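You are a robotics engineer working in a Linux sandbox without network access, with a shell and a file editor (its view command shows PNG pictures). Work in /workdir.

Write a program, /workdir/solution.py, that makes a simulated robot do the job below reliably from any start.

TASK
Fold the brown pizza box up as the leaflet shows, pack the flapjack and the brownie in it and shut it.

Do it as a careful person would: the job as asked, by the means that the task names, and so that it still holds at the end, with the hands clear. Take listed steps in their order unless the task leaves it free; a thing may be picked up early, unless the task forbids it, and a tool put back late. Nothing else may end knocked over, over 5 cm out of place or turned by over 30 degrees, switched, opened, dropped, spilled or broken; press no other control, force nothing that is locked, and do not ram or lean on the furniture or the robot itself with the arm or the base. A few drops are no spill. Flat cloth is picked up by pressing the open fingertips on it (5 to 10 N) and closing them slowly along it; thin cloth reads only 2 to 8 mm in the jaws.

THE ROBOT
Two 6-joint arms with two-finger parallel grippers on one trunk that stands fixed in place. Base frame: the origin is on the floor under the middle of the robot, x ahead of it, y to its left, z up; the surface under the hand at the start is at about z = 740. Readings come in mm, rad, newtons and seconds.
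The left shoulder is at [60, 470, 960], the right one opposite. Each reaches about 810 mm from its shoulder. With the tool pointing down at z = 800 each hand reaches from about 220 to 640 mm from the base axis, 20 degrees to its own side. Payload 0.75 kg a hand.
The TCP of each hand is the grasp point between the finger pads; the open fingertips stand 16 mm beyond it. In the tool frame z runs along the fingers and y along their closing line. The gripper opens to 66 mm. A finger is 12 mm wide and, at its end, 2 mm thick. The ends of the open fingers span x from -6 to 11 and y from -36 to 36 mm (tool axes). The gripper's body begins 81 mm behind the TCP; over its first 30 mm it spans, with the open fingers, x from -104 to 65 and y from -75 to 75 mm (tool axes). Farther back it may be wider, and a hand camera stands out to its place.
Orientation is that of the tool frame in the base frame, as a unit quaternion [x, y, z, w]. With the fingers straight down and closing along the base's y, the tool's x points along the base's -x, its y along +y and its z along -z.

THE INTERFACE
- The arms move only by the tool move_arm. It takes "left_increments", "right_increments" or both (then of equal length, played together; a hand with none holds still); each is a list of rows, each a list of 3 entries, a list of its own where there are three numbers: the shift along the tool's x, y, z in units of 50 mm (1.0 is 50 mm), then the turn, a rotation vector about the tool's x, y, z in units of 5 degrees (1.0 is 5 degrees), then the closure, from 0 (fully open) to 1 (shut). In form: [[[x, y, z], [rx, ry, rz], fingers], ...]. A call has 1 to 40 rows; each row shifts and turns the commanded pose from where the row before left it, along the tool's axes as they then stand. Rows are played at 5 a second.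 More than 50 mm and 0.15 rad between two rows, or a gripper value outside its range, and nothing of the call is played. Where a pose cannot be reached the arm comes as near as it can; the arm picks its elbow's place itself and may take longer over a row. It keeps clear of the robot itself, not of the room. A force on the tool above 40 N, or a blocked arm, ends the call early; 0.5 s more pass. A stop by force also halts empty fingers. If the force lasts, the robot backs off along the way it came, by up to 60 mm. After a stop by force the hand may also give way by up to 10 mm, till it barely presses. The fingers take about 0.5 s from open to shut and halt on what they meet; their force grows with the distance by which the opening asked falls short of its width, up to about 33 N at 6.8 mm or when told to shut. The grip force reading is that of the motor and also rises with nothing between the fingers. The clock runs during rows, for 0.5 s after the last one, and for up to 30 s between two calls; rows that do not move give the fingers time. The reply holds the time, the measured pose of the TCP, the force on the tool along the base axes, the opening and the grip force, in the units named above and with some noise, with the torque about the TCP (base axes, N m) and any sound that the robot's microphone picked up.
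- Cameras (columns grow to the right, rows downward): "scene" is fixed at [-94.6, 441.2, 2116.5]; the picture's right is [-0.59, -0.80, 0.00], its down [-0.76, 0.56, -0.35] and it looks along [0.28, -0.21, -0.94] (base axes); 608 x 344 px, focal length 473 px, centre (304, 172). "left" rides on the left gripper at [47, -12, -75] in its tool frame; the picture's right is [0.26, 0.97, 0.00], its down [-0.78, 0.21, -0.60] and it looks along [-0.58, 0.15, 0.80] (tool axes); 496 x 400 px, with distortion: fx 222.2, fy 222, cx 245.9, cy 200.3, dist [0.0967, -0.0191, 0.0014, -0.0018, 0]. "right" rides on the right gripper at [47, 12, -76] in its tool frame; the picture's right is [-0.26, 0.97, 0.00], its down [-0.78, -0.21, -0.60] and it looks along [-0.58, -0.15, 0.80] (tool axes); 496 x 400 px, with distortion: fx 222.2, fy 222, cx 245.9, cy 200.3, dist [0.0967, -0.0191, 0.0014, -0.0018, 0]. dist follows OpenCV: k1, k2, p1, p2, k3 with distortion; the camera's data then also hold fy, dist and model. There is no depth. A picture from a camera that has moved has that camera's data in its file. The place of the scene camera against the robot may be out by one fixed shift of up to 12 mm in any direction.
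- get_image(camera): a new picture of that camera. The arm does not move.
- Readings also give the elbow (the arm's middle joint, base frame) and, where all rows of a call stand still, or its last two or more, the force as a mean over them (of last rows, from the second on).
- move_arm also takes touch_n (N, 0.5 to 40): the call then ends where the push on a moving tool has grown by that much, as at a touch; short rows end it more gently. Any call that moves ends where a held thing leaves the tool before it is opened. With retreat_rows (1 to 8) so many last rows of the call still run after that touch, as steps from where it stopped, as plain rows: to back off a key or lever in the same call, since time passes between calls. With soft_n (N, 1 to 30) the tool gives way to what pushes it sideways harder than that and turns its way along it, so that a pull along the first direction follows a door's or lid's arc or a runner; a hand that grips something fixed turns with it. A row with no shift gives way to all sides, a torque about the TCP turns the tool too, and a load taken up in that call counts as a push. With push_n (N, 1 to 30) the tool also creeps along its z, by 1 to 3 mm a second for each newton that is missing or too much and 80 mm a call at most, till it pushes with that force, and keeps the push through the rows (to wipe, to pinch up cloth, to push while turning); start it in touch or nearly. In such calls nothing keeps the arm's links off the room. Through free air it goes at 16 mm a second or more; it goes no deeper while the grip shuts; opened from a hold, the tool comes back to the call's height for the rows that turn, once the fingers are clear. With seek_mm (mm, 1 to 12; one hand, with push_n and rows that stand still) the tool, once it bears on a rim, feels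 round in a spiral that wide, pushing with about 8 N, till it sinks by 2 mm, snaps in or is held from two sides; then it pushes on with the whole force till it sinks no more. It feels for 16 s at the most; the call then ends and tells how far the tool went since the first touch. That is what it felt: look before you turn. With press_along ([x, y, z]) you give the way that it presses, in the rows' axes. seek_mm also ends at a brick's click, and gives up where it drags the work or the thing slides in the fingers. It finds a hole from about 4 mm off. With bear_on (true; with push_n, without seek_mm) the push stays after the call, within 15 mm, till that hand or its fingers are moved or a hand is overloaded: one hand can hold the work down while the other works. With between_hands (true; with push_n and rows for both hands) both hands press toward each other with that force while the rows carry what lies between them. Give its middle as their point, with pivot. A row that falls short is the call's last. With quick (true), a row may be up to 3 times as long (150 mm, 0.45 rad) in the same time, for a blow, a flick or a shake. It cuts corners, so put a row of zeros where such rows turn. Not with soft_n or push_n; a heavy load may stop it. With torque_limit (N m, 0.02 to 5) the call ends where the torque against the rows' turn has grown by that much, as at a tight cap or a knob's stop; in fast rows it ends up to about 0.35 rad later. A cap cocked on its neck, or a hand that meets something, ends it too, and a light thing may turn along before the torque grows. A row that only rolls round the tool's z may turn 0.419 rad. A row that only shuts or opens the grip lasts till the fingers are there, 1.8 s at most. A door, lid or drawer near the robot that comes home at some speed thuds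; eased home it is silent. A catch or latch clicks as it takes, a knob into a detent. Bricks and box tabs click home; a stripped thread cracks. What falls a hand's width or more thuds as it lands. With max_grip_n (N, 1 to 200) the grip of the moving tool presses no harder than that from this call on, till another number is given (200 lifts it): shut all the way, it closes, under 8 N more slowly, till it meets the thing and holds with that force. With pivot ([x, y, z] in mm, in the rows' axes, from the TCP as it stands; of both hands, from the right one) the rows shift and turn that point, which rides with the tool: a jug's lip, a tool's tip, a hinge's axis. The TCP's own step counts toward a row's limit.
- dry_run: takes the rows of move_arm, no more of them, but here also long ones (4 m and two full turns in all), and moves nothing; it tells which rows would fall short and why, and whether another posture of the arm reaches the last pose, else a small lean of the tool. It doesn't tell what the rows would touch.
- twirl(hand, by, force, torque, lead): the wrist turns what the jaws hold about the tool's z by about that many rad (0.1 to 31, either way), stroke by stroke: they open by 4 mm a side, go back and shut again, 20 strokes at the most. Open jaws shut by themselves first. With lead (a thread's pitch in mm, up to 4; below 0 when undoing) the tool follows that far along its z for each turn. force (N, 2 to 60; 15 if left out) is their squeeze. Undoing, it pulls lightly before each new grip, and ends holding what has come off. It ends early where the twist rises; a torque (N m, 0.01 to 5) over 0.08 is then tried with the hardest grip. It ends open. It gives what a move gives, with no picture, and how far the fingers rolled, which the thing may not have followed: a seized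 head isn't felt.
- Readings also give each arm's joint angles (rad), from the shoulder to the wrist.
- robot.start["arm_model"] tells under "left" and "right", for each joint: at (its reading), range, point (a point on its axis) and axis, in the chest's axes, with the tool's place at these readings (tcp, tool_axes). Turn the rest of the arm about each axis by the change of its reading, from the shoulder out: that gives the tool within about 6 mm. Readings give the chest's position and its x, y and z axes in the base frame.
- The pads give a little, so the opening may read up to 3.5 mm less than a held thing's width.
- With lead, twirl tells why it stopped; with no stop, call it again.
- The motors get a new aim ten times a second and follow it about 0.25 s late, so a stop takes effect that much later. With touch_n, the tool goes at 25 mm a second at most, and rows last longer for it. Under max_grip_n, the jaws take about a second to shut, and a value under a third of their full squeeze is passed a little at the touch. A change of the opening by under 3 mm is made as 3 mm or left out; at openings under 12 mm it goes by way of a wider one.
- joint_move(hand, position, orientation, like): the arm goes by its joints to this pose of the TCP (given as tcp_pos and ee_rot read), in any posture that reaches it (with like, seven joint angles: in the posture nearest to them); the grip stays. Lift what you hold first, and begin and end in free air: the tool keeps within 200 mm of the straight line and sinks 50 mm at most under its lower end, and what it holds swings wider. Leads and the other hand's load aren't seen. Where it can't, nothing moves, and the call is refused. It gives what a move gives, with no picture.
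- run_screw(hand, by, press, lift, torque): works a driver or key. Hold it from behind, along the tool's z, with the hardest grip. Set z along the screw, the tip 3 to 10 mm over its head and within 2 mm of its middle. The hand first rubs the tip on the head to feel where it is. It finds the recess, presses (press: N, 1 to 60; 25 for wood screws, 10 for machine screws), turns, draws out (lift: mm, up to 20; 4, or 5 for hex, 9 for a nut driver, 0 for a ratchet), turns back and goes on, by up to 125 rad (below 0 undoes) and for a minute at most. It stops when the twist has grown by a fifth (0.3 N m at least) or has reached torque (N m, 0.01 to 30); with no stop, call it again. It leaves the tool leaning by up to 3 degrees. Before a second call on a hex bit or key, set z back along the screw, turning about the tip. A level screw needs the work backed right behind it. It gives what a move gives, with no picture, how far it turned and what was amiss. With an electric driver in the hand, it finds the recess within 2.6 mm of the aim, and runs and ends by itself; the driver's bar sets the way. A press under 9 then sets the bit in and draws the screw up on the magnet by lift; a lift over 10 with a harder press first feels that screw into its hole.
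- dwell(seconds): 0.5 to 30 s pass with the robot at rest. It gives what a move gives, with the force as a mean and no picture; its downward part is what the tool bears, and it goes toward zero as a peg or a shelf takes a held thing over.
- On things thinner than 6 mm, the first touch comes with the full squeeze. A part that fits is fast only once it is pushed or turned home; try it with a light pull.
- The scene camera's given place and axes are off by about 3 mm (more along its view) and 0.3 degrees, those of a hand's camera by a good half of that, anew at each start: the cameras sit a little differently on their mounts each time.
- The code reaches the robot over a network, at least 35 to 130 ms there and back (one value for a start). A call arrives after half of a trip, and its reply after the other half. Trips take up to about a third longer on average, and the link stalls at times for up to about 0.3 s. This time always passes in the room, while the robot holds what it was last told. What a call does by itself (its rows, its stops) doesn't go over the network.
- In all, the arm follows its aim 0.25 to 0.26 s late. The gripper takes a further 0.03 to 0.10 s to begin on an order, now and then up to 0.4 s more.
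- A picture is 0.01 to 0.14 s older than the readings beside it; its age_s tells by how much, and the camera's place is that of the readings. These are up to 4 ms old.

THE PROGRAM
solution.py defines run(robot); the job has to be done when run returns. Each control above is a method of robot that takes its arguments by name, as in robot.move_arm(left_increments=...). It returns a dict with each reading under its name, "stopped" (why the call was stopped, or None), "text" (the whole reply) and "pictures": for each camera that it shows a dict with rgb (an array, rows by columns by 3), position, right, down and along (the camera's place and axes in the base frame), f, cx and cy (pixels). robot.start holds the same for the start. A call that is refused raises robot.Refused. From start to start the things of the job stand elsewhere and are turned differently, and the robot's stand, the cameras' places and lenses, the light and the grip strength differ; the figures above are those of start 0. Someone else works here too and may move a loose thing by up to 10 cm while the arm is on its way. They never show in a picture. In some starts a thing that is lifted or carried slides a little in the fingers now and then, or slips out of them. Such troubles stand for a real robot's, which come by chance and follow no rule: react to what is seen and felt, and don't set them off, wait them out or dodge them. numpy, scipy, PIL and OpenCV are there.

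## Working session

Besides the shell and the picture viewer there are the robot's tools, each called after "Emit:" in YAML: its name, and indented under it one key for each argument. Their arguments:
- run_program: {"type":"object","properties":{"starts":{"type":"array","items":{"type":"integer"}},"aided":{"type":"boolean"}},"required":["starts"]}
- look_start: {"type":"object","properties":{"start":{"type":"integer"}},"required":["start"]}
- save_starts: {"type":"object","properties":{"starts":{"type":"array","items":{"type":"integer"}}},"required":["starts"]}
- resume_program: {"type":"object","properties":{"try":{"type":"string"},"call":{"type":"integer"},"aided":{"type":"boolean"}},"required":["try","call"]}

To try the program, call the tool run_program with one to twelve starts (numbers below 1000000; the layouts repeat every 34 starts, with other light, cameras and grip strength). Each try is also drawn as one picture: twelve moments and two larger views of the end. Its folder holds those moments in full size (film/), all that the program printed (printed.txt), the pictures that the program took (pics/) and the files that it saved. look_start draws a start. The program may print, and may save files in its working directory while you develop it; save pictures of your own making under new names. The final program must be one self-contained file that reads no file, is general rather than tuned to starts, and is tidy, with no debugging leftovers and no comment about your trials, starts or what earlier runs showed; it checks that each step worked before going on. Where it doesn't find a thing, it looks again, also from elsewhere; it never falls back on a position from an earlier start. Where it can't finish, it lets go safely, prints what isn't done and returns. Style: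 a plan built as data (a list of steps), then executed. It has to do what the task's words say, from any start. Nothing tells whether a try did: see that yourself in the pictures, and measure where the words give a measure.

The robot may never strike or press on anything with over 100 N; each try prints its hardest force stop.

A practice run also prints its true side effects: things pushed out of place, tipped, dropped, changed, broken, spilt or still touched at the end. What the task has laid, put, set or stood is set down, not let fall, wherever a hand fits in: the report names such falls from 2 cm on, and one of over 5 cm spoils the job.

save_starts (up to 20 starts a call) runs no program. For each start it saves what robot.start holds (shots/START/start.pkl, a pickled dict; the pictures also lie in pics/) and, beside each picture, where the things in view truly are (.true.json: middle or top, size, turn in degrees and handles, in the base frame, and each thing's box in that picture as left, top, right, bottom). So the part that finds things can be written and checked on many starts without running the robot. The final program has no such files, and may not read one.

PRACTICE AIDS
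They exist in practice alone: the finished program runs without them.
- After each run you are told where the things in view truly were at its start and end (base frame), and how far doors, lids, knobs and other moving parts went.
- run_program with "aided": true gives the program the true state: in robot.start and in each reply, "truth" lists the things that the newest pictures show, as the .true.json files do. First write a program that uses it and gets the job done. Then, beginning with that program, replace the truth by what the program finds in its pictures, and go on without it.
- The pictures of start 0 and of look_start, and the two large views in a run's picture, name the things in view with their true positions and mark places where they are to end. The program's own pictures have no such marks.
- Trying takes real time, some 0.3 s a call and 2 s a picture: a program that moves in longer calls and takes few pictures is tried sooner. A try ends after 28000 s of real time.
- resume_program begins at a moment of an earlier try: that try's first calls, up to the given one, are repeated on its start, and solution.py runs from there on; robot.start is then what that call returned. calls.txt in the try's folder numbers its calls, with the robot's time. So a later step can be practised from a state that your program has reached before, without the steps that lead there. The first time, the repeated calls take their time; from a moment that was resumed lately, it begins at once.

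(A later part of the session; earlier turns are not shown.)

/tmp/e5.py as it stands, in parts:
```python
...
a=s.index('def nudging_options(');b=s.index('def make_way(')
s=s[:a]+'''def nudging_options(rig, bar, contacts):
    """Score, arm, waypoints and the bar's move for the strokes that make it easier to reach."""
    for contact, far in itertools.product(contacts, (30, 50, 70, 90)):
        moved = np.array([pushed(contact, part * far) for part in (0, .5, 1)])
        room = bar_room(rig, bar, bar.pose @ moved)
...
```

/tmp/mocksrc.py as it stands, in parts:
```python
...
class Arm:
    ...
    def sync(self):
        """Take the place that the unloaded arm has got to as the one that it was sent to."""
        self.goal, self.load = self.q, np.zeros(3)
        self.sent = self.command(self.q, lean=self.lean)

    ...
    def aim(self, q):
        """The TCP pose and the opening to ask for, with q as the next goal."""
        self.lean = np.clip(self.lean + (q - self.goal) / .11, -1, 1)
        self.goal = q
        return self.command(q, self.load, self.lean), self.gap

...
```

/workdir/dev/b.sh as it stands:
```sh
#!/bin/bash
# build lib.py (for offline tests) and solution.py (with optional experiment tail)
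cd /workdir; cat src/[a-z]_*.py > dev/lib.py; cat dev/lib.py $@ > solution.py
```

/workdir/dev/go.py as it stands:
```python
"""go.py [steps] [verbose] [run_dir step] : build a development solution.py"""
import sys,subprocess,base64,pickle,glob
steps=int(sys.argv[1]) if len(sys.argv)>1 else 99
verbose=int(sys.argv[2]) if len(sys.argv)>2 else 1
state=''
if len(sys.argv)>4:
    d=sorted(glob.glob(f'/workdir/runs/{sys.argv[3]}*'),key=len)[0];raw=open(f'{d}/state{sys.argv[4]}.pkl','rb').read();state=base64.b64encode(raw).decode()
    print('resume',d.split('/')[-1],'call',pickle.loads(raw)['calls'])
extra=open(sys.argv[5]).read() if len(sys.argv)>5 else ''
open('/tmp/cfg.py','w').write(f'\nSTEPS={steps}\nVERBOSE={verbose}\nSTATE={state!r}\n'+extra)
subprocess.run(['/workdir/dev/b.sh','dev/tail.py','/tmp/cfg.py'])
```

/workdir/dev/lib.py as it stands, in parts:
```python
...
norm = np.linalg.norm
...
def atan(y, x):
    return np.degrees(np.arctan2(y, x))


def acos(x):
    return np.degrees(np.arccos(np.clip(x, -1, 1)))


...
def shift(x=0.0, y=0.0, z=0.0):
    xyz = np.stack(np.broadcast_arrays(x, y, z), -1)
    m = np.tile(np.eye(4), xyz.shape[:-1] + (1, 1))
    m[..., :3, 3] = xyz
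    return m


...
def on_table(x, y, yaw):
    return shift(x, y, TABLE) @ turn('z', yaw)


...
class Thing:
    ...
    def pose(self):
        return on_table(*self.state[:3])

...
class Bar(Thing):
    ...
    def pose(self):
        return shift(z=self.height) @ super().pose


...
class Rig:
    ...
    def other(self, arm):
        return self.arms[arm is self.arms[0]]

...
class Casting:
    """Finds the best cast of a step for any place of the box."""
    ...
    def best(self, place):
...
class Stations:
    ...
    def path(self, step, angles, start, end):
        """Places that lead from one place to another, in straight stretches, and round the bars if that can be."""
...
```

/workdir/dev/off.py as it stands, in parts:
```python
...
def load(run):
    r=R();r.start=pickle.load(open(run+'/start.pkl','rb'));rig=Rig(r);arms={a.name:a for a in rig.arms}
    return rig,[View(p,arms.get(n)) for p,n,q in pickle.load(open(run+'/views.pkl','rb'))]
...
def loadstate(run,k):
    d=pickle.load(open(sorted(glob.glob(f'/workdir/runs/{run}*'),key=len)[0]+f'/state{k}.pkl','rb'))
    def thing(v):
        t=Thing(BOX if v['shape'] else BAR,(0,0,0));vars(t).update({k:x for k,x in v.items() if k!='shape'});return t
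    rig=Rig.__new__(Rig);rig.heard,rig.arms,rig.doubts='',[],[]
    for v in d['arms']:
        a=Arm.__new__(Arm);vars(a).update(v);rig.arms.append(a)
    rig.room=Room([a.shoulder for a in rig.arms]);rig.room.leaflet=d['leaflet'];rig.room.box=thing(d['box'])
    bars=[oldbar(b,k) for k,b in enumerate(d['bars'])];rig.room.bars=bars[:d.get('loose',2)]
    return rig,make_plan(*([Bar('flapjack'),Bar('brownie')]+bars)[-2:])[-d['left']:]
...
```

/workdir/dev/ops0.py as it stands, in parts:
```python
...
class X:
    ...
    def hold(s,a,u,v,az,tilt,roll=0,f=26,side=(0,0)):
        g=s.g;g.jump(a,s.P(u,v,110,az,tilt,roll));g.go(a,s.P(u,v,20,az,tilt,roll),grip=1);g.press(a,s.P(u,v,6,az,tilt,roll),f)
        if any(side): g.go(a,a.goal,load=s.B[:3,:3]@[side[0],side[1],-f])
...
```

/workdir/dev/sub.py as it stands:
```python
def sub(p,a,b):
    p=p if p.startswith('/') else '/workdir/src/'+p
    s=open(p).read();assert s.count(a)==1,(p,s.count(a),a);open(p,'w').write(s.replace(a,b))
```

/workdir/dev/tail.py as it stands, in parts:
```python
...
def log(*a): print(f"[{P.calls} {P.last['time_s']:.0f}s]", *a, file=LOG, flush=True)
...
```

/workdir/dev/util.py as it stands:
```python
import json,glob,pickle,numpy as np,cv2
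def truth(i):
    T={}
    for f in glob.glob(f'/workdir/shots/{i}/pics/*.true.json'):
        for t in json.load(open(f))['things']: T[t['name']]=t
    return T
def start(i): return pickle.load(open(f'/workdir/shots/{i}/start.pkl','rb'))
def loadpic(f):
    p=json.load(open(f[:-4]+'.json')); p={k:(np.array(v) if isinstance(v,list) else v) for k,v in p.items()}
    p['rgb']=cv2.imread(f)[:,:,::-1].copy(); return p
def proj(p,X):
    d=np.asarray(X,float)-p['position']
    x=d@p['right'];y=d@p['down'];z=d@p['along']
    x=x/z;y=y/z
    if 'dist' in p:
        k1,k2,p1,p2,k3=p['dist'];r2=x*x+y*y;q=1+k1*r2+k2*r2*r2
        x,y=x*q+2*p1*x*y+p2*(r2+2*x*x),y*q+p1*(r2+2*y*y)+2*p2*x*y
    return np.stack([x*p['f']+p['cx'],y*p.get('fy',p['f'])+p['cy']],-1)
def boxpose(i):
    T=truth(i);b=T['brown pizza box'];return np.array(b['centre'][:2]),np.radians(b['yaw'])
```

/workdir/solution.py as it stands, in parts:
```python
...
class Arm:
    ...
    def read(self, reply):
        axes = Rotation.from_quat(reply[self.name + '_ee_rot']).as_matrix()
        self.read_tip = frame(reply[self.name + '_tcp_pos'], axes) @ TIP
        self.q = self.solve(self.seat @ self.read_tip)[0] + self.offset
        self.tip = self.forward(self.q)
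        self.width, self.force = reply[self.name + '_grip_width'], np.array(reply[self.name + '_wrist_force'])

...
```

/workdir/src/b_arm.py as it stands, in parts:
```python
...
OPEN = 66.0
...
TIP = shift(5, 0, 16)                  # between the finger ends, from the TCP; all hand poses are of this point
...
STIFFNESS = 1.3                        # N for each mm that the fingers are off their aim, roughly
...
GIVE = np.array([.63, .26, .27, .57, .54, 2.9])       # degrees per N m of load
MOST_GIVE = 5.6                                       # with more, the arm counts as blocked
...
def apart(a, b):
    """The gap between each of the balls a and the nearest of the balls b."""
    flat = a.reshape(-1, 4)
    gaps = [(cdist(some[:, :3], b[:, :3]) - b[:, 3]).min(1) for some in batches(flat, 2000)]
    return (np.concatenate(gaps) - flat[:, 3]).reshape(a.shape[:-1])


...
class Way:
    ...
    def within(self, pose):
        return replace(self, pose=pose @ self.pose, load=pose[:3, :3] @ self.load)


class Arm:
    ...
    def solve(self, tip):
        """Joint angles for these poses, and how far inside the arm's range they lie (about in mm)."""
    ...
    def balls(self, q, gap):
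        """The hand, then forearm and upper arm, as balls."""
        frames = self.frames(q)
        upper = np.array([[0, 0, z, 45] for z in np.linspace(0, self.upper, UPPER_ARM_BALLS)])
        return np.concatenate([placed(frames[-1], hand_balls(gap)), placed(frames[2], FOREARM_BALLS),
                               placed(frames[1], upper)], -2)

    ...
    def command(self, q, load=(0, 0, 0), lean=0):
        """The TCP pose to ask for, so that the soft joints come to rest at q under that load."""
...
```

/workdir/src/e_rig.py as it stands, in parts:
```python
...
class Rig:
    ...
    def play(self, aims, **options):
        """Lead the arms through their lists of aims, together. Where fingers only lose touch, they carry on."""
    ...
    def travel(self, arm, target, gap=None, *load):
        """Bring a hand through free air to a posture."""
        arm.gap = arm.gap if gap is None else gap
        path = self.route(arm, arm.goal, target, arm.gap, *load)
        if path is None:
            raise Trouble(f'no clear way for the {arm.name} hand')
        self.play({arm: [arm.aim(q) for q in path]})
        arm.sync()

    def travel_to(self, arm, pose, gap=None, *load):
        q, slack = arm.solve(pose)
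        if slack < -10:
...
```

```bash
cd /workdir; sed -i 's/a=Arm.__new__(Arm);vars(a).update(v)/a=Arm.__new__(Arm);a.balks=[];vars(a).update(v)/' dev/off.py; python3 -c "import ast;ast.parse(open('solution.py').read())"
```

```text
(no output)
```

Emit:
resume_program:
  try: "081_start21"
  call: 295
  aided: true

```text
start 21: the program ran to its end; ended at 1181 s after 107 calls; force stops 0; side effects: none; picture: runs/082_start21/film.png
truly, at the start (base frame, mm): brown pizza box middle [331.0, 264.0, 741.0], turned 29.0 degrees; flapjack middle [534.0, -30.0, 748.0], turned -161.0 degrees; brown pizza box inside top [330.0, 266.0, 743.0], turned 29.0 degrees; brownie middle [665.0, 211.0, 748.0], turned 167.0 degrees; leaflet middle [507.0, 527.0, 873.0], turned -44.0 degrees; brown pizza box right side middle [432.0, 320.0, 741.0], turned to -0.0 degrees (shut 90.0, open 0.0); brown pizza box right back ear middle [375.0, 423.0, 741.0], turned to 0.0 degrees (shut 90.0, open 0.0); brown pizza box back wall middle [273.0, 369.0, 741.0], turned to -0.0 degrees (shut 90.0, open 0.0); brown pizza box right front ear middle [489.0, 217.0, 741.0], turned to -0.0 degrees (shut 90.0, open 0.0); brown pizza box right lid wing middle [307.0, 524.0, 741.0], turned to 0.0 degrees (shut 90.0, open 0.0); brown pizza box lid middle [217.0, 470.0, 741.0], turned to 0.0 degrees (shut 90.0, open 0.0); brown pizza box front wall middle [389.0, 159.0, 741.0], turned to -0.0 degrees (shut 90.0, open 0.0); brown pizza box left side middle [230.0, 208.0, 741.0], turned to 0.0 degrees (shut 90.0, open 0.0); brown pizza box left back ear middle [174.0, 311.0, 741.0], turned to 0.0 degrees (shut 90.0, open 0.0); brown pizza box wall top middle [405.0,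 131.0, 741.0], turned to -0.0 degrees (shut 90.0, open 0.0); brown pizza box inner wall middle [420.0, 103.0, 741.0], turned to -0.0 degrees (shut 90.0, open 0.0)
truly, at the end (base frame, mm): brown pizza box middle [361.0, 86.0, 741.0], turned 4.0 degrees; flapjack middle [269.0, 736.0, 748.0], turned -151.0 degrees; brown pizza box inside top [361.0, 87.0, 743.0], turned 4.0 degrees; brownie middle [665.0, 211.0, 748.0], turned 167.0 degrees; brown pizza box lid flap middle [338.0, 382.0, 869.0], turned to 63.5 degrees (shut 90.0, open 0.0); brown pizza box right lid wing middle [425.0, 304.0, 828.0], turned to 93.0 degrees (shut 90.0, open 0.0); brown pizza box left lid wing middle [264.0, 292.0, 828.0], turned to 92.1 degrees (shut 90.0, open 0.0); brown pizza box lid middle [344.0, 305.0, 807.0], turned to -0.9 degrees (shut 90.0, open 0.0); leaflet middle [507.0, 527.0, 873.0], turned -44.0 degrees
truly, parts that move: brown pizza box right side turns from 90 (shut) to 0 (open) degrees: -0 at the start, -0 to 159.5 on the way, 90.2 at the end; brown pizza box right back ear turns from 90 (shut) to 0 (open) degrees: 0 at the start, -73.2 to 150.5 on the way, 88.7 at the end; brown pizza box back wall turns from 90 (shut) to 0 (open) degrees: -0 at the start, -1 to 72.7 on the way, 27.5 at the end; brown pizza box right front ear turns from 90 (shut) to 0 (open) degrees: -0 at the start, -73.3 to 151.1 on the way, 89.6 at the end; brown pizza box right lid wing turns from 90 (shut) to 0 (open) degrees: 0 at the start, 0 to 161.2 on the way, 93 at the end; brown pizza box lid turns from 90 (shut) to 0 (open) degrees: 0 at the start, -0.9 to 5.9 on the way, -0.9 at the end; brown pizza box front wall turns from 90 (shut) to 0 (open) degrees: -0 at the start,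 -1.9 to 90.5 on the way, 89.6 at the end; brown pizza box left side turns from 90 (shut) to 0 (open) degrees: 0 at the start, 0 to 153.6 on the way, 90.3 at the end
fold up the flap: left hand out of reach, approached as far as the arm can: row 1 (row 1: the arm would meet the other arm; short by 9.0 mm and 0.017 rad)
fold up the flap: right hand out of reach, approached as far as the arm can: row 3 (row 3: the arm would meet the other arm; short by 7.0 mm and 0.0 rad)
```

```bash
cd /workdir; cut -c1-200 runs/082_start21/log.txt | head -110
```

```text
[295 856s] == 10 fold up the flap
[295 856s]   cast left spare 8 at [638.  34.  86.]
[297 881s]    r confirm err [-1.  6.  1.] rb:94/89 WT:63/80 
[298 884s]    r hold lag[ 0. -2. -1.] F[-4.  1. 18.] w0  y=29
[299 885s]    held F[-3. -6. 27.] load[  0.   0. -18.] 
[301 890s]    l confirm err [-1.  6.  1.] rb:94/89 WT:63/80 
[302 893s]    l touch lag[5. 2. 1.] F[ 2.  3. 16.] w66  
[303 895s]    l push lag[ 4. -2. -0.] F[ 5. 14.  0.] w66  
[304 896s]   > left hand out of reach, approached as far as the arm can: row 1 (row 1: the arm would meet the other arm; short by 9.0 mm and 0.017 rad)
[304 896s]   TROUBLE in perform: left hand out of reach, approached as far as the arm can: row 1 (row 1: the arm would meet the other arm; short by 9.0 mm and 0.017 rad) 
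[305 897s]      watch left off [8. 5. 2.] F [-0.  1. -1.]
[305 897s]      watch right off [1. 2. 1.] F [-2. -1.  1.]
[306 899s]      watch left off [10.  6. -3.] F [ 0.  0. -1.]
[306 899s]      watch right off [1. 2. 1.] F [-1. -1.  0.]
[307 902s]      watch left off [10.  5. -1.] F [ 0. -0. -1.]
[307 902s]      watch right off [-3.  3.  3.] F [ 4.  4. -1.]
[308 907s]      watch left off [0. 1. 2.] F [ 1. -0.  2.]
[308 907s]      watch right off [-3.  2.  3.] F [ 2.  2. -1.]
[312 918s]   inspect err [-1.  6.  1.] rb:94/89 WT:63/80 | x=648 y=27
[312 918s]   cast right spare 9 at [647.  33.  85.]
[314 942s]    l confirm err [-2.  6.  1.] rb:94/89 WT:63/80 
[315 945s]    l hold lag[-1.  0.  0.] F[ 6.  7. 19.] w0  
[318 948s]    held F[-4.  5. 25.] load[  0.   0. -22.] 
[320 953s]    r confirm err [-1.  7.  1.] rb:94/89 WT:63/80 
[321 955s]    r touch lag[-5.  0. -1.] F[-7.  2. 16.] w66  
[322 958s]    r push lag[-2. -3. -0.] F[-6. 14.  2.] w66  
[323 959s]   > right hand out of reach, approached as far as the arm can: row 3 (row 3: the arm would meet the other arm; short by 7.0 mm and 0.0 rad)
[323 959s]   TROUBLE in perform: right hand out of reach, approached as far as the arm can: row 3 (row 3: the arm would meet the other arm; short by 7.0 mm and 0.0 rad) FL=7
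[324 960s]      watch left off [ 7. -0.  4.] F [-1.  1. -0.]
[324 960s]      watch right off [10.  2. 12.] F [ 0.  0. -2.]
[325 963s]      watch left off [ 8. -0.  6.] F [-2.  2. -0.]
[325 963s]      watch right off [12. -4. 11.] F [ 1.  2. -1.]
[326 965s]      watch left off [5. 2. 7.] F [ 3. -1. -0.]
[326 965s]      watch right off [12. -4. 12.] F [ 2.  4. -1.]
[327 969s]      watch left off [5. 3. 8.] F [ 3. -2. -0.]
[327 969s]      watch right off [ 0. -7.  5.] F [1. 0. 2.]
[331 980s]   inspect err [-1.  6.  1.] rb:94/88 WT:63/80 | FL=1 x=659 y=21 yaw=83
[331 980s]   slide [659.  28.  84.] -> [540. -30.  54.]
[333 1002s]    l confirm err [-1.  6.  0.] rb:94/88 WT:63/80 
[334 1006s]    l take lag[ 5. -3. -4.] F[-2. -5. -2.] w2  y=27
[338 1011s]    l leave lag[ 2. -4.  2.] F[-1. -0. -2.] w30  x=601 y=-0 yaw=68
[338 1011s]   slid to [599.  -1.  69.] 
[342 1025s]   inspect err [-1.  6.  1.] rb:93/88 lb:92/89 WT:63/80 | 
[342 1025s]   slide [600.   5.  69.] -> [540. -30.  54.]
[344 1029s]    l confirm err [-1.  6.  0.] rb:93/88 lb:92/89 WT:63/80 
[345 1033s]    l take lag[ 0.  4. -7.] F[-1. -5. -2.] w2  
[348 1038s]    l leave lag[ 0. -1. -0.] F[ 0.  1. -0.] w30  x=542 y=-34 yaw=53
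[348 1038s]   slid to [540. -30.  54.] 
[352 1050s]   inspect err [-3.  6.  0.] rb:93/88 lb:92/89 FW:86/90 WT:63/80 | 
[352 1050s]   cast left spare 16 at [539. -28.  54.]
[355 1055s]    r confirm err [0. 3. 1.] rb:93/88 lb:92/89 FW:86/90 WT:63/80 
[356 1058s]    r hold lag[ 2. -3.  1.] F[-7. -0. 18.] w0  
[359 1062s]    held F[ 0. -0. 26.] load[  0.   0. -27.] 
[362 1065s]    l confirm err [2. 8. 1.] rb:93/88 lb:92/89 FW:86/90 WT:63/80 
[363 1068s]    l touch lag[1. 2. 2.] F[ 3.  8. 19.] w66  
[364 1070s]    l push lag[ 2. -1.  1.] F[ 0. 18.  1.] w66  
[365 1072s]     finger [57. 49.] F[-9.  6. 11.] FL=58
[366 1074s]    l reach lag[2. 0. 1.] F[-0.  1.  1.] w66  FL=28
[367 1080s]    l bend lag[ 2. -1.  1.] F[1. 4. 1.] w23  FL=108
[367 1080s]     finger [106.  39.] F[-3.  3.  1.] 
[368 1087s]     finger [108.  39.] F[-3.  2. -0.] FL=110
[369 1090s]    l back lag[1. 0. 0.] F[-0.  1. -2.] w44  FL=64
[370 1092s]    r let go lag[ 2. -3.  0.] F[ 0.  0. -1.] w0  
[375 1106s]   inspect err [0. 5. 1.] rb:93/88 lb:92/89 FW:86/90 WT:63/80 rw:93/95 | 
[375 1106s] == 11 raise the lid
[375 1106s]   slide [542. -29.  54.] -> [360.  90.   6.]
[377 1110s]    r confirm err [-0.  6.  1.] rb:93/88 lb:92/89 FW:86/90 WT:63/80 rw:93/95 
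[378 1114s]    r take lag[-2. -2. -4.] F[ 5. -1. -2.] w2  
[382 1122s]    r leave lag[ 1.  1. -2.] F[-0. -1. -1.] w30  x=360 y=85 yaw=5
[382 1122s]   slid to [360.  90.   6.] 
[386 1133s]   inspect err [-2.  4.  1.] rb:93/88 WT:63/80 rw:92/95 | 
[386 1133s]   cast left spare 23 at [358.  89.   5.]
[388 1140s]    r confirm err [-2.  4.  1.] rb:93/88 WT:63/80 rw:92/95 
[389 1143s]    r hold lag[-1. -3.  0.] F[-4. -5. 21.] w0  
[389 1143s]    held F[-3. -6. 21.] load[  0.   0. -12.] 
[391 1147s]    l confirm err [-2.  2.  0.] rb:93/88 WT:63/80 rw:92/95 
[392 1151s]    l take lag[ 0.  0. -0.] F[-3.  2.  5.] w2  rw=92
[393 1155s]    l swing lag[ 0.  1. -1.] F[-3.  4. -2.] w2  BW=72 LID=6
[395 1166s]    l back lag[ 1. -1.  1.] F[ 0.  0. -1.] w30  LID=-1 y=86
[396 1169s]    r let go lag[ 1. -2. -1.] F[-0.  0. -2.] w0  
[401 1181s]   inspect err [0. 3. 1.] rb:93/89 lb:92/89 WT:63/80 BW:24/28 LID:3/-1 | BW=28
[402 1181s] end 
```

```bash
cd /workdir; cat dev/off.py | head -70; cat py; ls runs | tail -50 | tr '\n' ' '
```

```text
"""offline helpers"""
import sys,time,pickle,glob,json;sys.path.insert(0,'/workdir/dev')
import util,flatfit
from lib import *
np.set_printoptions(precision=1,suppress=True,linewidth=200)
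class R: pass
def true_place(i): return place_of(flatfit.true_box(list(util.truth(i%34).values())))
def mkbars(places):
    bars=[Bar(k) for k in TINTS]
    for b,p in zip(bars,places): b.state[:3]=p;b.lost=False
    return bars
def oldbar(v,k):
    t=Bar(list(TINTS)[k]);vars(t).update({k:x for k,x in v.items() if k!='shape'});return t
def load(run):
    r=R();r.start=pickle.load(open(run+'/start.pkl','rb'));rig=Rig(r);arms={a.name:a for a in rig.arms}
    return rig,[View(p,arms.get(n)) for p,n,q in pickle.load(open(run+'/views.pkl','rb'))]
def overlay(view,shape,state,pose=None,s=1):
    pose=view.pose if pose is None else pose
    im=cv2.resize(view.rgb.astype(np.uint8)[:,:,::-1],None,fx=s,fy=s,interpolation=cv2.INTER_CUBIC)
    pts,owner,out,tg=match_outline(view,shape,state,pose,3)
    u=view.project(apply(shape.parts(state)[owner],pts[:,None])[:,0],pose)
    for p,t in zip(u,tg):
        ok=np.isfinite(t[0]) and norm(t-p)<1.3
        cv2.circle(im,(int((p[0]+.5)*s),int((p[1]+.5)*s)),1 if s>1 else 0,(0,255,0) if ok else (0,0,255),-1)
    return im
def mont(ims,cols,out='/tmp/m.png'):
    H=max(i.shape[0] for i in ims);W=max(i.shape[1] for i in ims);M=np.zeros((-(-len(ims)//cols)*H,cols*W,3),np.uint8)
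    for k,im in enumerate(ims): M[k//cols*H:k//cols*H+im.shape[0],k%cols*W:k%cols*W+im.shape[1]]=im
    cv2.imwrite(out,M)
def loadcal(run):
    rig,views=load(run);c,p=pickle.load(open(run+'/cal.pkl','rb'))
    for a,(o,cam,s) in zip(rig.arms,c): a.offset,a.camera,a.seat=o,cam,s
    rig.room.box=Thing(BOX,p);return rig,views
RUNS=sorted(r[:-8] for r in glob.glob('runs/04[56]_start*/cal.pkl'))
def loadroom(run):
    rig,views=loadcal(run);l,e,b,bars=pickle.load(open(run+'/room.pkl','rb'));rig.room.leaflet=l;rig.room.bars=mkbars(bars);return rig,views
def truthrig(i):
    r=R();r.start=util.start(i);rig=Rig(r);l,b,bars=pickle.load(open('/workdir/dev/rooms.pkl','rb'))[i]
    rig.room.leaflet=l;rig.room.box=Thing(BOX,b);rig.room.bars=mkbars(bars)
    for a in rig.arms: a.q=a.goal=rig.home(a);a.tip=a.forward(a.q)
    return rig
def loadstate(run,k):
    d=pickle.load(open(sorted(glob.glob(f'/workdir/runs/{run}*'),key=len)[0]+f'/state{k}.pkl','rb'))
    def thing(v):
        t=Thing(BOX if v['shape'] else BAR,(0,0,0));vars(t).update({k:x for k,x in v.items() if k!='shape'});return t
    rig=Rig.__new__(Rig);rig.heard,rig.arms,rig.doubts='',[],[]
    for v in d['arms']:
        a=Arm.__new__(Arm);a.balks=[];vars(a).update(v);rig.arms.append(a)
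    rig.room=Room([a.shoulder for a in rig.arms]);rig.room.leaflet=d['leaflet'];rig.room.box=thing(d['box'])
    bars=[oldbar(b,k) for k,b in enumerate(d['bars'])];rig.room.bars=bars[:d.get('loose',2)]
    return rig,make_plan(*([Bar('flapjack'),Bar('brownie')]+bars)[-2:])[-d['left']:]
def pic(run,n,rig):
    f=glob.glob(f'/workdir/runs/{run}*/pics/{n:03d}_*.png')[0];name=f[:-4].split('_')[-1]
    return View(util.loadpic(f),{a.name:a for a in rig.arms}.get(name))
def drawmap(rig,boxes=(),pts=(),s=.42):
    "top view: x up, y left"
    im=np.full((int(1000*s),int(1500*s),3),255,np.uint8)
    def px(p): p=np.atleast_2d(p);return np.round(np.c_[(900-p[:,1])*s,(950-p[:,0])*s]).astype(np.int32)
    def poly(T,P,c,fill=False):
        q=px(apply(T,with_column(np.array(P,float),0)))
        cv2.fillPoly(im,[q],c) if fill else cv2.polylines(im,[q],True,c,1)
    L=rig.room.leaflet;poly(L,[(-450,-650),(250,-650),(250,650),(-450,650)],(225,225,225),1);poly(L,[(0,-210),(190,-210),(190,210),(0,210)],(200,120,0),1)
    poly(np.eye(4),[(175,-900),(175,900)],(0,0,0))
    for a in rig.arms: cv2.circle(im,tuple(map(int,px(a.shoulder)[0])),int(600*s),(150,150,150),1)
    for p,c in pts:
        for q in px(p): cv2.circle(im,tuple(map(int,q)),1,c,-1)
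    for k,(st,c) in enumerate(list(boxes)+[(rig.room.box.state,(0,90,160))]):
        for part,pan in zip(BOX.parts(st),BOX.panels.values()): poly(part,pan.outline,c)
    for b in rig.room.bars: poly(b.pose,BAR.panels['bar'].outline,(0,0,200),1)
    return im
#!/bin/bash
cd /workdir; PYTHONPATH=/workdir/dev:$PYTHONPATH exec python3 "$@"
074_start47 075_start47 076_start49 077_start50 077_start51 077_start52 077_start53 077_start54 077_start55 077_start56 077_start57 077_start58 077_start59 077_start60 077_start61 078_start62 078_start63 078_start64 078_start65 078_start66 078_start67 078_start69 078_start72 078_start75 078_start79 078_start81 078_start83 079_start102 079_start103 079_start104 079_start105 079_start106 079_start107 079_start108 079_start109 079_start110 079_start111 079_start112 079_start113 080_start11 080_start13 080_start15 080_start21 081_start14 081_start15 081_start16 081_start18 081_start21 081_start27 082_start21 
```

```bash
cd /workdir; dev/b.sh; cat > /tmp/t.py <<'E'
from off import *
import re,os
def cmd_q(arm,pose,load):
    q=arm.solve(pose)[0]
    return arm.solve(arm.seat@arm.command(q,load)@TIP)[0]+arm.offset
out=[]
for d in sorted(glob.glob('runs/07[78]_*')+glob.glob('runs/081_*')+glob.glob('runs/082*')):
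    if not os.path.exists(d+'/log.txt'): continue
    L=open(d+'/log.txt').read()
    for k in (0,1,8,9,10):
        m=re.search(rf'== {k} .*?(?===|\Z)',L,re.S)
        if not m or not os.path.exists(f'{d}/state{k}.pkl'): continue
        for c in list(re.finditer(r'cast (\w+) spare (\d+) at \[(.*?)\]',m[0]))[:2 if '082' in d else 1]:
            place=np.array(c[3].split(),float)
            rig,plan=loadstate(d[5:],k);step=plan[0]
            cast=Casting(rig,step,rig.room.box.angles).best(place)
            if not cast.arm: continue
            F=on_table(*place);a=cast.arm;b=rig.other(a);lead,hold=cast.roles
            if 'flick' not in lead.beats: continue
            h=hold.beats['hold'][-1].within(F);res=[]
            for beat in ('flick','bend'):
                g=[];g0=[]
                for w in lead.beats[beat]:
                    w=w.within(F);ag=-.7*w.load[:2];ag/=max(1,norm(ag)/12)
                    B=b.balls(cmd_q(b,h.pose,np.r_[ag,-25]),0);A=a.balls(cmd_q(a,w.pose,w.load*(1.2 if beat=='flick' else 1)),w.gap)
                    g.append(apart(A,B).min());g0.append(apart(a.balls(a.solve(w.pose)[0],w.gap),b.balls(b.solve(h.pose)[0],0)).min())
                res+= [min(g),min(g0)]
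            out.append((res[0],d[5:],k,c[1],a.name,np.array(res),'out of reach' in m[0]))
for o in sorted(out,key=lambda o:o[0])[:30]: print(*o[1:])
print(len(out))
E
./py /tmp/t.py
```

```text
081_start21 10 left left [-15.7  31.6  17.4  14.4] True
082_start21 10 left left [-15.7  31.6  17.4  14.4] True
082_start21 10 right right [-13.7  38.1  12.1  22.2] True
078_start81 10 right right [-9.6 47.5  5.7 27.7] False
078_start83 10 left left [-7.1 38.1 15.3 22.2] False
077_start53 10 left left [-7.  47.7  8.2 28.1] False
078_start69 10 left left [-5.5 38.1 15.3 22.2] False
077_start61 10 right right [-3.4 50.2  8.1 31.7] False
081_start15 10 left left [ 3.3 40.3 15.  30.1] False
078_start62 10 left left [ 4.2 45.1 34.2 31.3] False
077_start54 0 left left [ 7.  39.1 22.3 24.7] False
081_start14 10 left left [ 7.7 45.1 34.3 31.3] False
081_start16 10 left left [ 8.4 45.1 34.6 31.3] False
077_start53 1 right right [ 8.5 48.4 10.5 17.3] False
081_start15 1 right right [ 9.  48.4  8.3 17.3] False
078_start75 1 right right [10.1 48.4  7.6 17.3] False
077_start59 1 right right [10.6 39.1  5.6 24.7] False
077_start57 1 right right [10.9 39.1  5.7 24.7] False
078_start81 1 right right [11.8 48.4  9.3 17.3] False
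077_start56 1 right right [12.8 39.1  7.1 24.7] False
078_start63 1 right right [13.5 39.1  7.5 24.7] False
078_start64 1 right right [14.  39.1  8.2 24.7] False
078_start69 1 right right [14.  39.1  5.8 24.7] False
078_start66 8 left left [14.  60.3 42.  25.1] False
081_start16 8 left left [14.3 63.4 25.5 30.5] False
077_start50 8 left left [14.6 54.8 33.7 30. ] False
081_start18 1 right right [14.9 39.1  8.4 24.7] False
078_start83 1 right right [15.3 39.1  4.8 24.7] False
081_start15 9 right right [15.7 44.8 32.3 18.4] False
077_start52 8 left left [16.  69.8 53.5 27.1] False
143
```

```bash
cd /workdir; cat > /tmp/t2.py <<'E'
from off import *
import re,os
def cmd_q(arm,pose,load):
    q=arm.solve(pose)[0]
    return arm.solve(arm.seat@arm.command(q,load)@TIP)[0]+arm.offset
out=[]
for d in sorted(glob.glob('runs/07[78]_*')+glob.glob('runs/081_*')+glob.glob('runs/082*')):
    if not os.path.exists(d+'/log.txt'): continue
    L=open(d+'/log.txt').read()
    for k in (10,):
        m=re.search(rf'== {k} .*?(?===|\Z)',L,re.S)
        if not m or not os.path.exists(f'{d}/state{k}.pkl'): continue
        for c in list(re.finditer(r'cast (\w+) spare (\d+) at \[(.*?)\]',m[0]))[:2 if '082' in d else 1]:
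            place=np.array(c[3].split(),float)
            rig,plan=loadstate(d[5:],k);step=plan[0]
            cast=Casting(rig,step,rig.room.box.angles).best(place)
            if not cast.arm: print(d,'none');continue
            F=on_table(*place);a=cast.arm;b=rig.other(a);lead,hold=cast.roles
            h=hold.beats['hold'][-1].within(F);g=[]
            for w in lead.beats['flick']:
                w=w.within(F);ag=-.7*w.load[:2];ag/=max(1,norm(ag)/12)
                B=b.balls(cmd_q(b,h.pose,np.r_[ag,-25]),0);A=a.balls(cmd_q(a,w.pose,w.load*1.2),w.gap)
                g.append(apart(A,B).min())
            hp=hold.beats['hold'][-1].pose
            out.append((min(g),d[5:],a.name,place,f'spare {cast.spare:.1f} spot {322-hp[1,3]:.0f} tilt {acos(-hp[2,2]):.0f} az {atan(hp[1,2],hp[0,2]):.0f}',np.array(g)))
for o in sorted(out,key=lambda o:o[0]): print(*o[1:])
E
./py /tmp/t2.py
```

```text
081_start21 left [638.  34.  86.] spare 8.4 spot 140 tilt 28 az 0 [-15.7 -14.  -13.4 -12.1  -9.2]
082_start21 left [638.  34.  86.] spare 8.4 spot 140 tilt 28 az 0 [-15.7 -14.  -13.4 -12.1  -9.2]
082_start21 right [647.  33.  85.] spare 8.9 spot 140 tilt 28 az 180 [-12.7 -13.7 -13.5 -13.5 -12.5]
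078_start81 right [641. 158.  95.] spare 6.9 spot 140 tilt 15 az 135 [-7.6 -9.6 -8.4 -8.9 -6.7]
078_start83 left [697. -83.  77.] spare 17.1 spot 140 tilt 28 az 0 [-5.3 -7.1 -4.1 -2.   0.9]
077_start53 left [ 642. -153.   75.] spare 16.9 spot 140 tilt 15 az 45 [-2.7 -7.  -5.4 -3.6 -0.4]
078_start69 left [681. -94.  78.] spare 17.6 spot 140 tilt 28 az 0 [-4.5 -5.5 -2.1  0.4  3.4]
077_start61 right [659. 187. 103.] spare 10.6 spot 140 tilt 15 az 135 [ 1.5 -3.4 -1.7  0.2  4.2]
081_start15 left [723. -85.  78.] spare 16.8 spot 140 tilt 28 az 0 [ 3.6  3.3  6.7  8.5 10.8]
078_start62 left [ 530. -180.    7.] spare 12.8 spot 140 tilt 28 az 0 [12.4  6.6  4.6  4.2  5.3]
081_start14 left [ 527. -178.    9.] spare 16.8 spot 140 tilt 28 az 0 [15.8 10.4  8.3  7.7  8.6]
081_start16 left [ 531. -179.   10.] spare 17.8 spot 140 tilt 28 az 0 [16.4 10.8  8.9  8.4  9.2]
077_start59 left [561.   0.  58.] spare 15.4 spot 140 tilt 28 az 0 [27.8 20.8 17.9 16.6 16.9]
077_start56 left [ 438. -117.    6.] spare 14.7 spot 115 tilt 28 az 45 [29.9 23.6 20.3 18.2 16.8]
078_start66 left [ 456. -121.    8.] spare 15.0 spot 115 tilt 28 az 45 [32.9 26.1 22.9 20.6 18.9]
081_start27 left [538.   1.  55.] spare 17.0 spot 140 tilt 28 az 0 [33.3 26.3 23.  21.1 20.6]
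077_start60 left [ 476. -151.    9.] spare 19.8 spot 140 tilt 28 az 0 [33.8 28.  25.1 23.6 23.1]
081_start18 left [428. -94.  10.] spare 14.0 spot 115 tilt 28 az 45 [37.4 31.4 27.8 25.3 23.2]
078_start79 left [519.   9.  52.] spare 12.3 spot 140 tilt 28 az 0 [38.3 31.1 27.5 24.9 23.8]
078_start65 left [521.   8.  52.] spare 13.4 spot 140 tilt 28 az 0 [38.5 31.3 27.6 25.1 24. ]
078_start64 left [425. -91.  10.] spare 12.7 spot 115 tilt 28 az 45 [38.4 32.4 28.8 26.2 24.1]
078_start75 left [516.   8.  52.] spare 15.0 spot 140 tilt 28 az 0 [39.3 32.  28.4 25.8 24.6]
077_start55 left [540. -30.  53.] spare 15.8 spot 115 tilt 40 az 45 [38.  37.1 33.6 31.3 29.5]
077_start57 left [499.   2.  48.] spare 13.5 spot 140 tilt 28 az 0 [47.  40.  36.7 34.4 32.7]
077_start50 left [ 461. -154.    5.] spare 20.1 spot 140 tilt 28 az 90 [42.8 38.3 36.4 35.5 35.7]
077_start54 left [ 438. -147.    1.] spare 20.6 spot 140 tilt 28 az 90 [43.  40.1 38.2 37.4 37.6]
077_start58 left [ 422. -127.    2.] spare 21.3 spot 140 tilt 28 az 90 [50.2 46.5 44.  42.6 42.1]
077_start51 left [ 428. -118.    6.] spare 19.0 spot 140 tilt 28 az 90 [53.3 49.2 46.7 45.1 44.4]
078_start63 left [ 421. -125.    7.] spare 20.6 spot 140 tilt 28 az 90 [54.7 50.9 48.4 46.8 46. ]
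077_start52 left [ 410. -117.    4.] spare 21.6 spot 140 tilt 28 az 90 [55.2 51.7 49.  47.3 46.5]
```

```bash
cd /workdir; cat > /tmp/t3.py <<'E'
from off import *
import re,os
def cmd_q(arm,pose,load):
    q=arm.solve(pose)[0]
    return arm.solve(arm.seat@arm.command(q,load)@TIP)[0]+arm.offset
out=[]
for d in sorted(glob.glob('runs/07[78]_*')+glob.glob('runs/081_*')+glob.glob('runs/082*')):
    if not os.path.exists(d+'/log.txt'): continue
    L=open(d+'/log.txt').read()
    for k in (0,1,8,9,10):
        m=re.search(rf'== {k} .*?(?===|\Z)',L,re.S)
        if not m or not os.path.exists(f'{d}/state{k}.pkl'): continue
        for c in list(re.finditer(r'cast (\w+) spare (\d+) at \[(.*?)\]',m[0]))[:2 if '082' in d else 1]:
            place=np.array(c[3].split(),float)
            rig,plan=loadstate(d[5:],k);step=plan[0]
            cast=Casting(rig,step,rig.room.box.angles).best(place)
            if not cast.arm: continue
            F=on_table(*place);a=cast.arm;b=rig.other(a);lead,hold=cast.roles
            if 'flick' not in lead.beats: continue
            h=hold.beats['hold'][-1].within(F);g=[];g1=[];g2=[]
            B0=b.balls(b.solve(h.pose)[0],0)
            for w in lead.beats['flick']:
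                w=w.within(F);ag=-.7*w.load[:2];ag/=max(1,norm(ag)/12)
                B=b.balls(cmd_q(b,h.pose,np.r_[ag,-25]),0);A=a.balls(cmd_q(a,w.pose,w.load*1.2),w.gap)
                q=a.solve(shift(*w.load/STIFFNESS)@w.pose)[0];sw=GIVE[0]*np.cross(w.pose[:3,3]-a.shoulder,w.load)[2]/1000;q[0]+=np.clip(sw,-MOST_GIVE,MOST_GIVE)
                g.append(apart(A,B).min());g1.append(apart(A,B0).min());g2.append(apart(a.balls(q,OPEN),B0).min())
            out.append((min(g2),d[5:],k,a.name,place,f'spare {cast.spare:.1f}',np.array([min(g),min(g1),min(g2)]),'out of reach' in m[0]))
for o in sorted(out,key=lambda o:o[0])[:32]: print(*o[1:])
E
./py /tmp/t3.py
```

```text
078_start62 10 left [ 530. -180.    7.] spare 12.8 [ 4.2 -2.9 -0.2] False
081_start14 10 left [ 527. -178.    9.] spare 16.8 [7.7 1.2 3.6] False
081_start16 10 left [ 531. -179.   10.] spare 17.8 [8.4 2.6 4.5] False
077_start56 10 left [ 438. -117.    6.] spare 14.7 [16.8  7.6  4.8] False
081_start21 10 left [638.  34.  86.] spare 8.4 [-15.7  16.2   5.2] True
082_start21 10 left [638.  34.  86.] spare 8.4 [-15.7  16.2   5.2] True
077_start54 0 left [364.  70.   1.] spare 12.3 [7.  7.7 7.1] False
078_start64 0 right [347.  18. -14.] spare 10.2 [23.8 11.4  7.2] False
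082_start21 10 right [647.  33.  85.] spare 8.9 [-13.7  13.8   8.1] True
081_start15 9 right [722. -87.  77.] spare 5.8 [15.7 11.  10. ] False
081_start18 10 left [428. -94.  10.] spare 14.0 [23.2 14.5 10.3] False
078_start64 10 left [425. -91.  10.] spare 12.7 [24.1 15.3 10.7] False
081_start21 9 right [637.  30.  86.] spare 5.8 [17.  13.3 11.8] False
078_start81 10 right [641. 158.  95.] spare 6.9 [-9.6 17.3 12. ] False
078_start66 10 left [ 456. -121.    8.] spare 15.0 [18.9 15.2 13.6] False
077_start55 8 left [643.  36.  79.] spare 12.4 [23.6 11.9 14.4] False
077_start50 8 left [ 461. -151.    5.] spare 13.5 [14.6 18.  15.1] False
081_start16 8 left [ 517. -122.   20.] spare 16.5 [14.3 17.7 17.1] False
077_start60 10 left [ 476. -151.    9.] spare 19.8 [23.1 15.  17.6] False
081_start21 8 left [639.  30.  85.] spare 15.7 [25.8 19.1 18. ] False
078_start66 8 left [ 459. -122.    9.] spare 13.8 [14.  16.2 18.5] False
081_start14 8 left [430. -96.  13.] spare 15.0 [20.4 21.2 19.7] False
078_start83 9 right [698. -87.  77.] spare 9.7 [22.3 18.6 20.1] False
078_start63 8 left [ 417. -120.    7.] spare 17.1 [18.6 24.6 20.7] False
077_start57 0 left [495.  90.  68.] spare 9.2 [37.7 28.2 21.1] False
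077_start52 0 left [392. 134.  16.] spare 12.2 [34.3 23.1 21.9] False
077_start60 0 left [442.  74.   9.] spare 7.5 [27.1 20.4 22. ] False
078_start69 9 right [681. -95.  77.] spare 13.0 [26.  21.5 22.3] False
081_start18 0 left [382. 128.  16.] spare 17.1 [34.5 24.2 22.4] False
077_start60 8 left [ 478. -148.    9.] spare 16.9 [25.2 23.7 22.5] False
078_start69 0 left [355. 121.  39.] spare 7.9 [42.6 27.7 23.8] False
077_start56 0 left [354.  52.  33.] spare 10.1 [42.1 32.4 23.9] False
```

```bash
cd /workdir; cat > /tmp/ed.py <<'E'
from sub import sub
sub('e_rig.py', """        self.play({arm: [arm.aim(q) for q in path]})
        arm.sync()
""", """        try:
            self.play({arm: [arm.aim(q) for q in path]})
        finally:
            arm.sync()
""")
E
./py /tmp/ed.py
python3 dev/go.py 99 1; cp solution.py /tmp/mocksrc.py; cat dev/mockall.sh; (time SRC=/tmp/mocksrc.py dev/mockall.sh 12 21 27 4) 2>&1 | tail -4; cat /tmp/mockall.txt | cut -c1-200
```

```text
#!/bin/bash
# mockall.sh layouts... : two at a time, results in /tmp/mockall.txt
cd /workdir; : > /tmp/mockall.txt
printf '%s\n' "$@" | OMP_NUM_THREADS=1 OPENBLAS_NUM_THREADS=1 xargs -P2 -n1 sh -c './py dev/mock.py $0 >> /tmp/mockall.txt 2>&1'

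real	3m13.572s
user	6m1.892s
sys	0m2.216s
21 done mem 154 cpu 88 robot 1098s calls 388 slide 8 park 1 nudge 1 TROUBLE 0
12 done mem 154 cpu 99 robot 1000s calls 371 slide 6 park 1 nudge 0 TROUBLE 0
27 done mem 158 cpu 90 robot 1181s calls 419 slide 10 park 2 nudge 0 TROUBLE 0
4 done mem 153 cpu 93 robot 1190s calls 426 slide 10 park 3 nudge 0 TROUBLE 0
```

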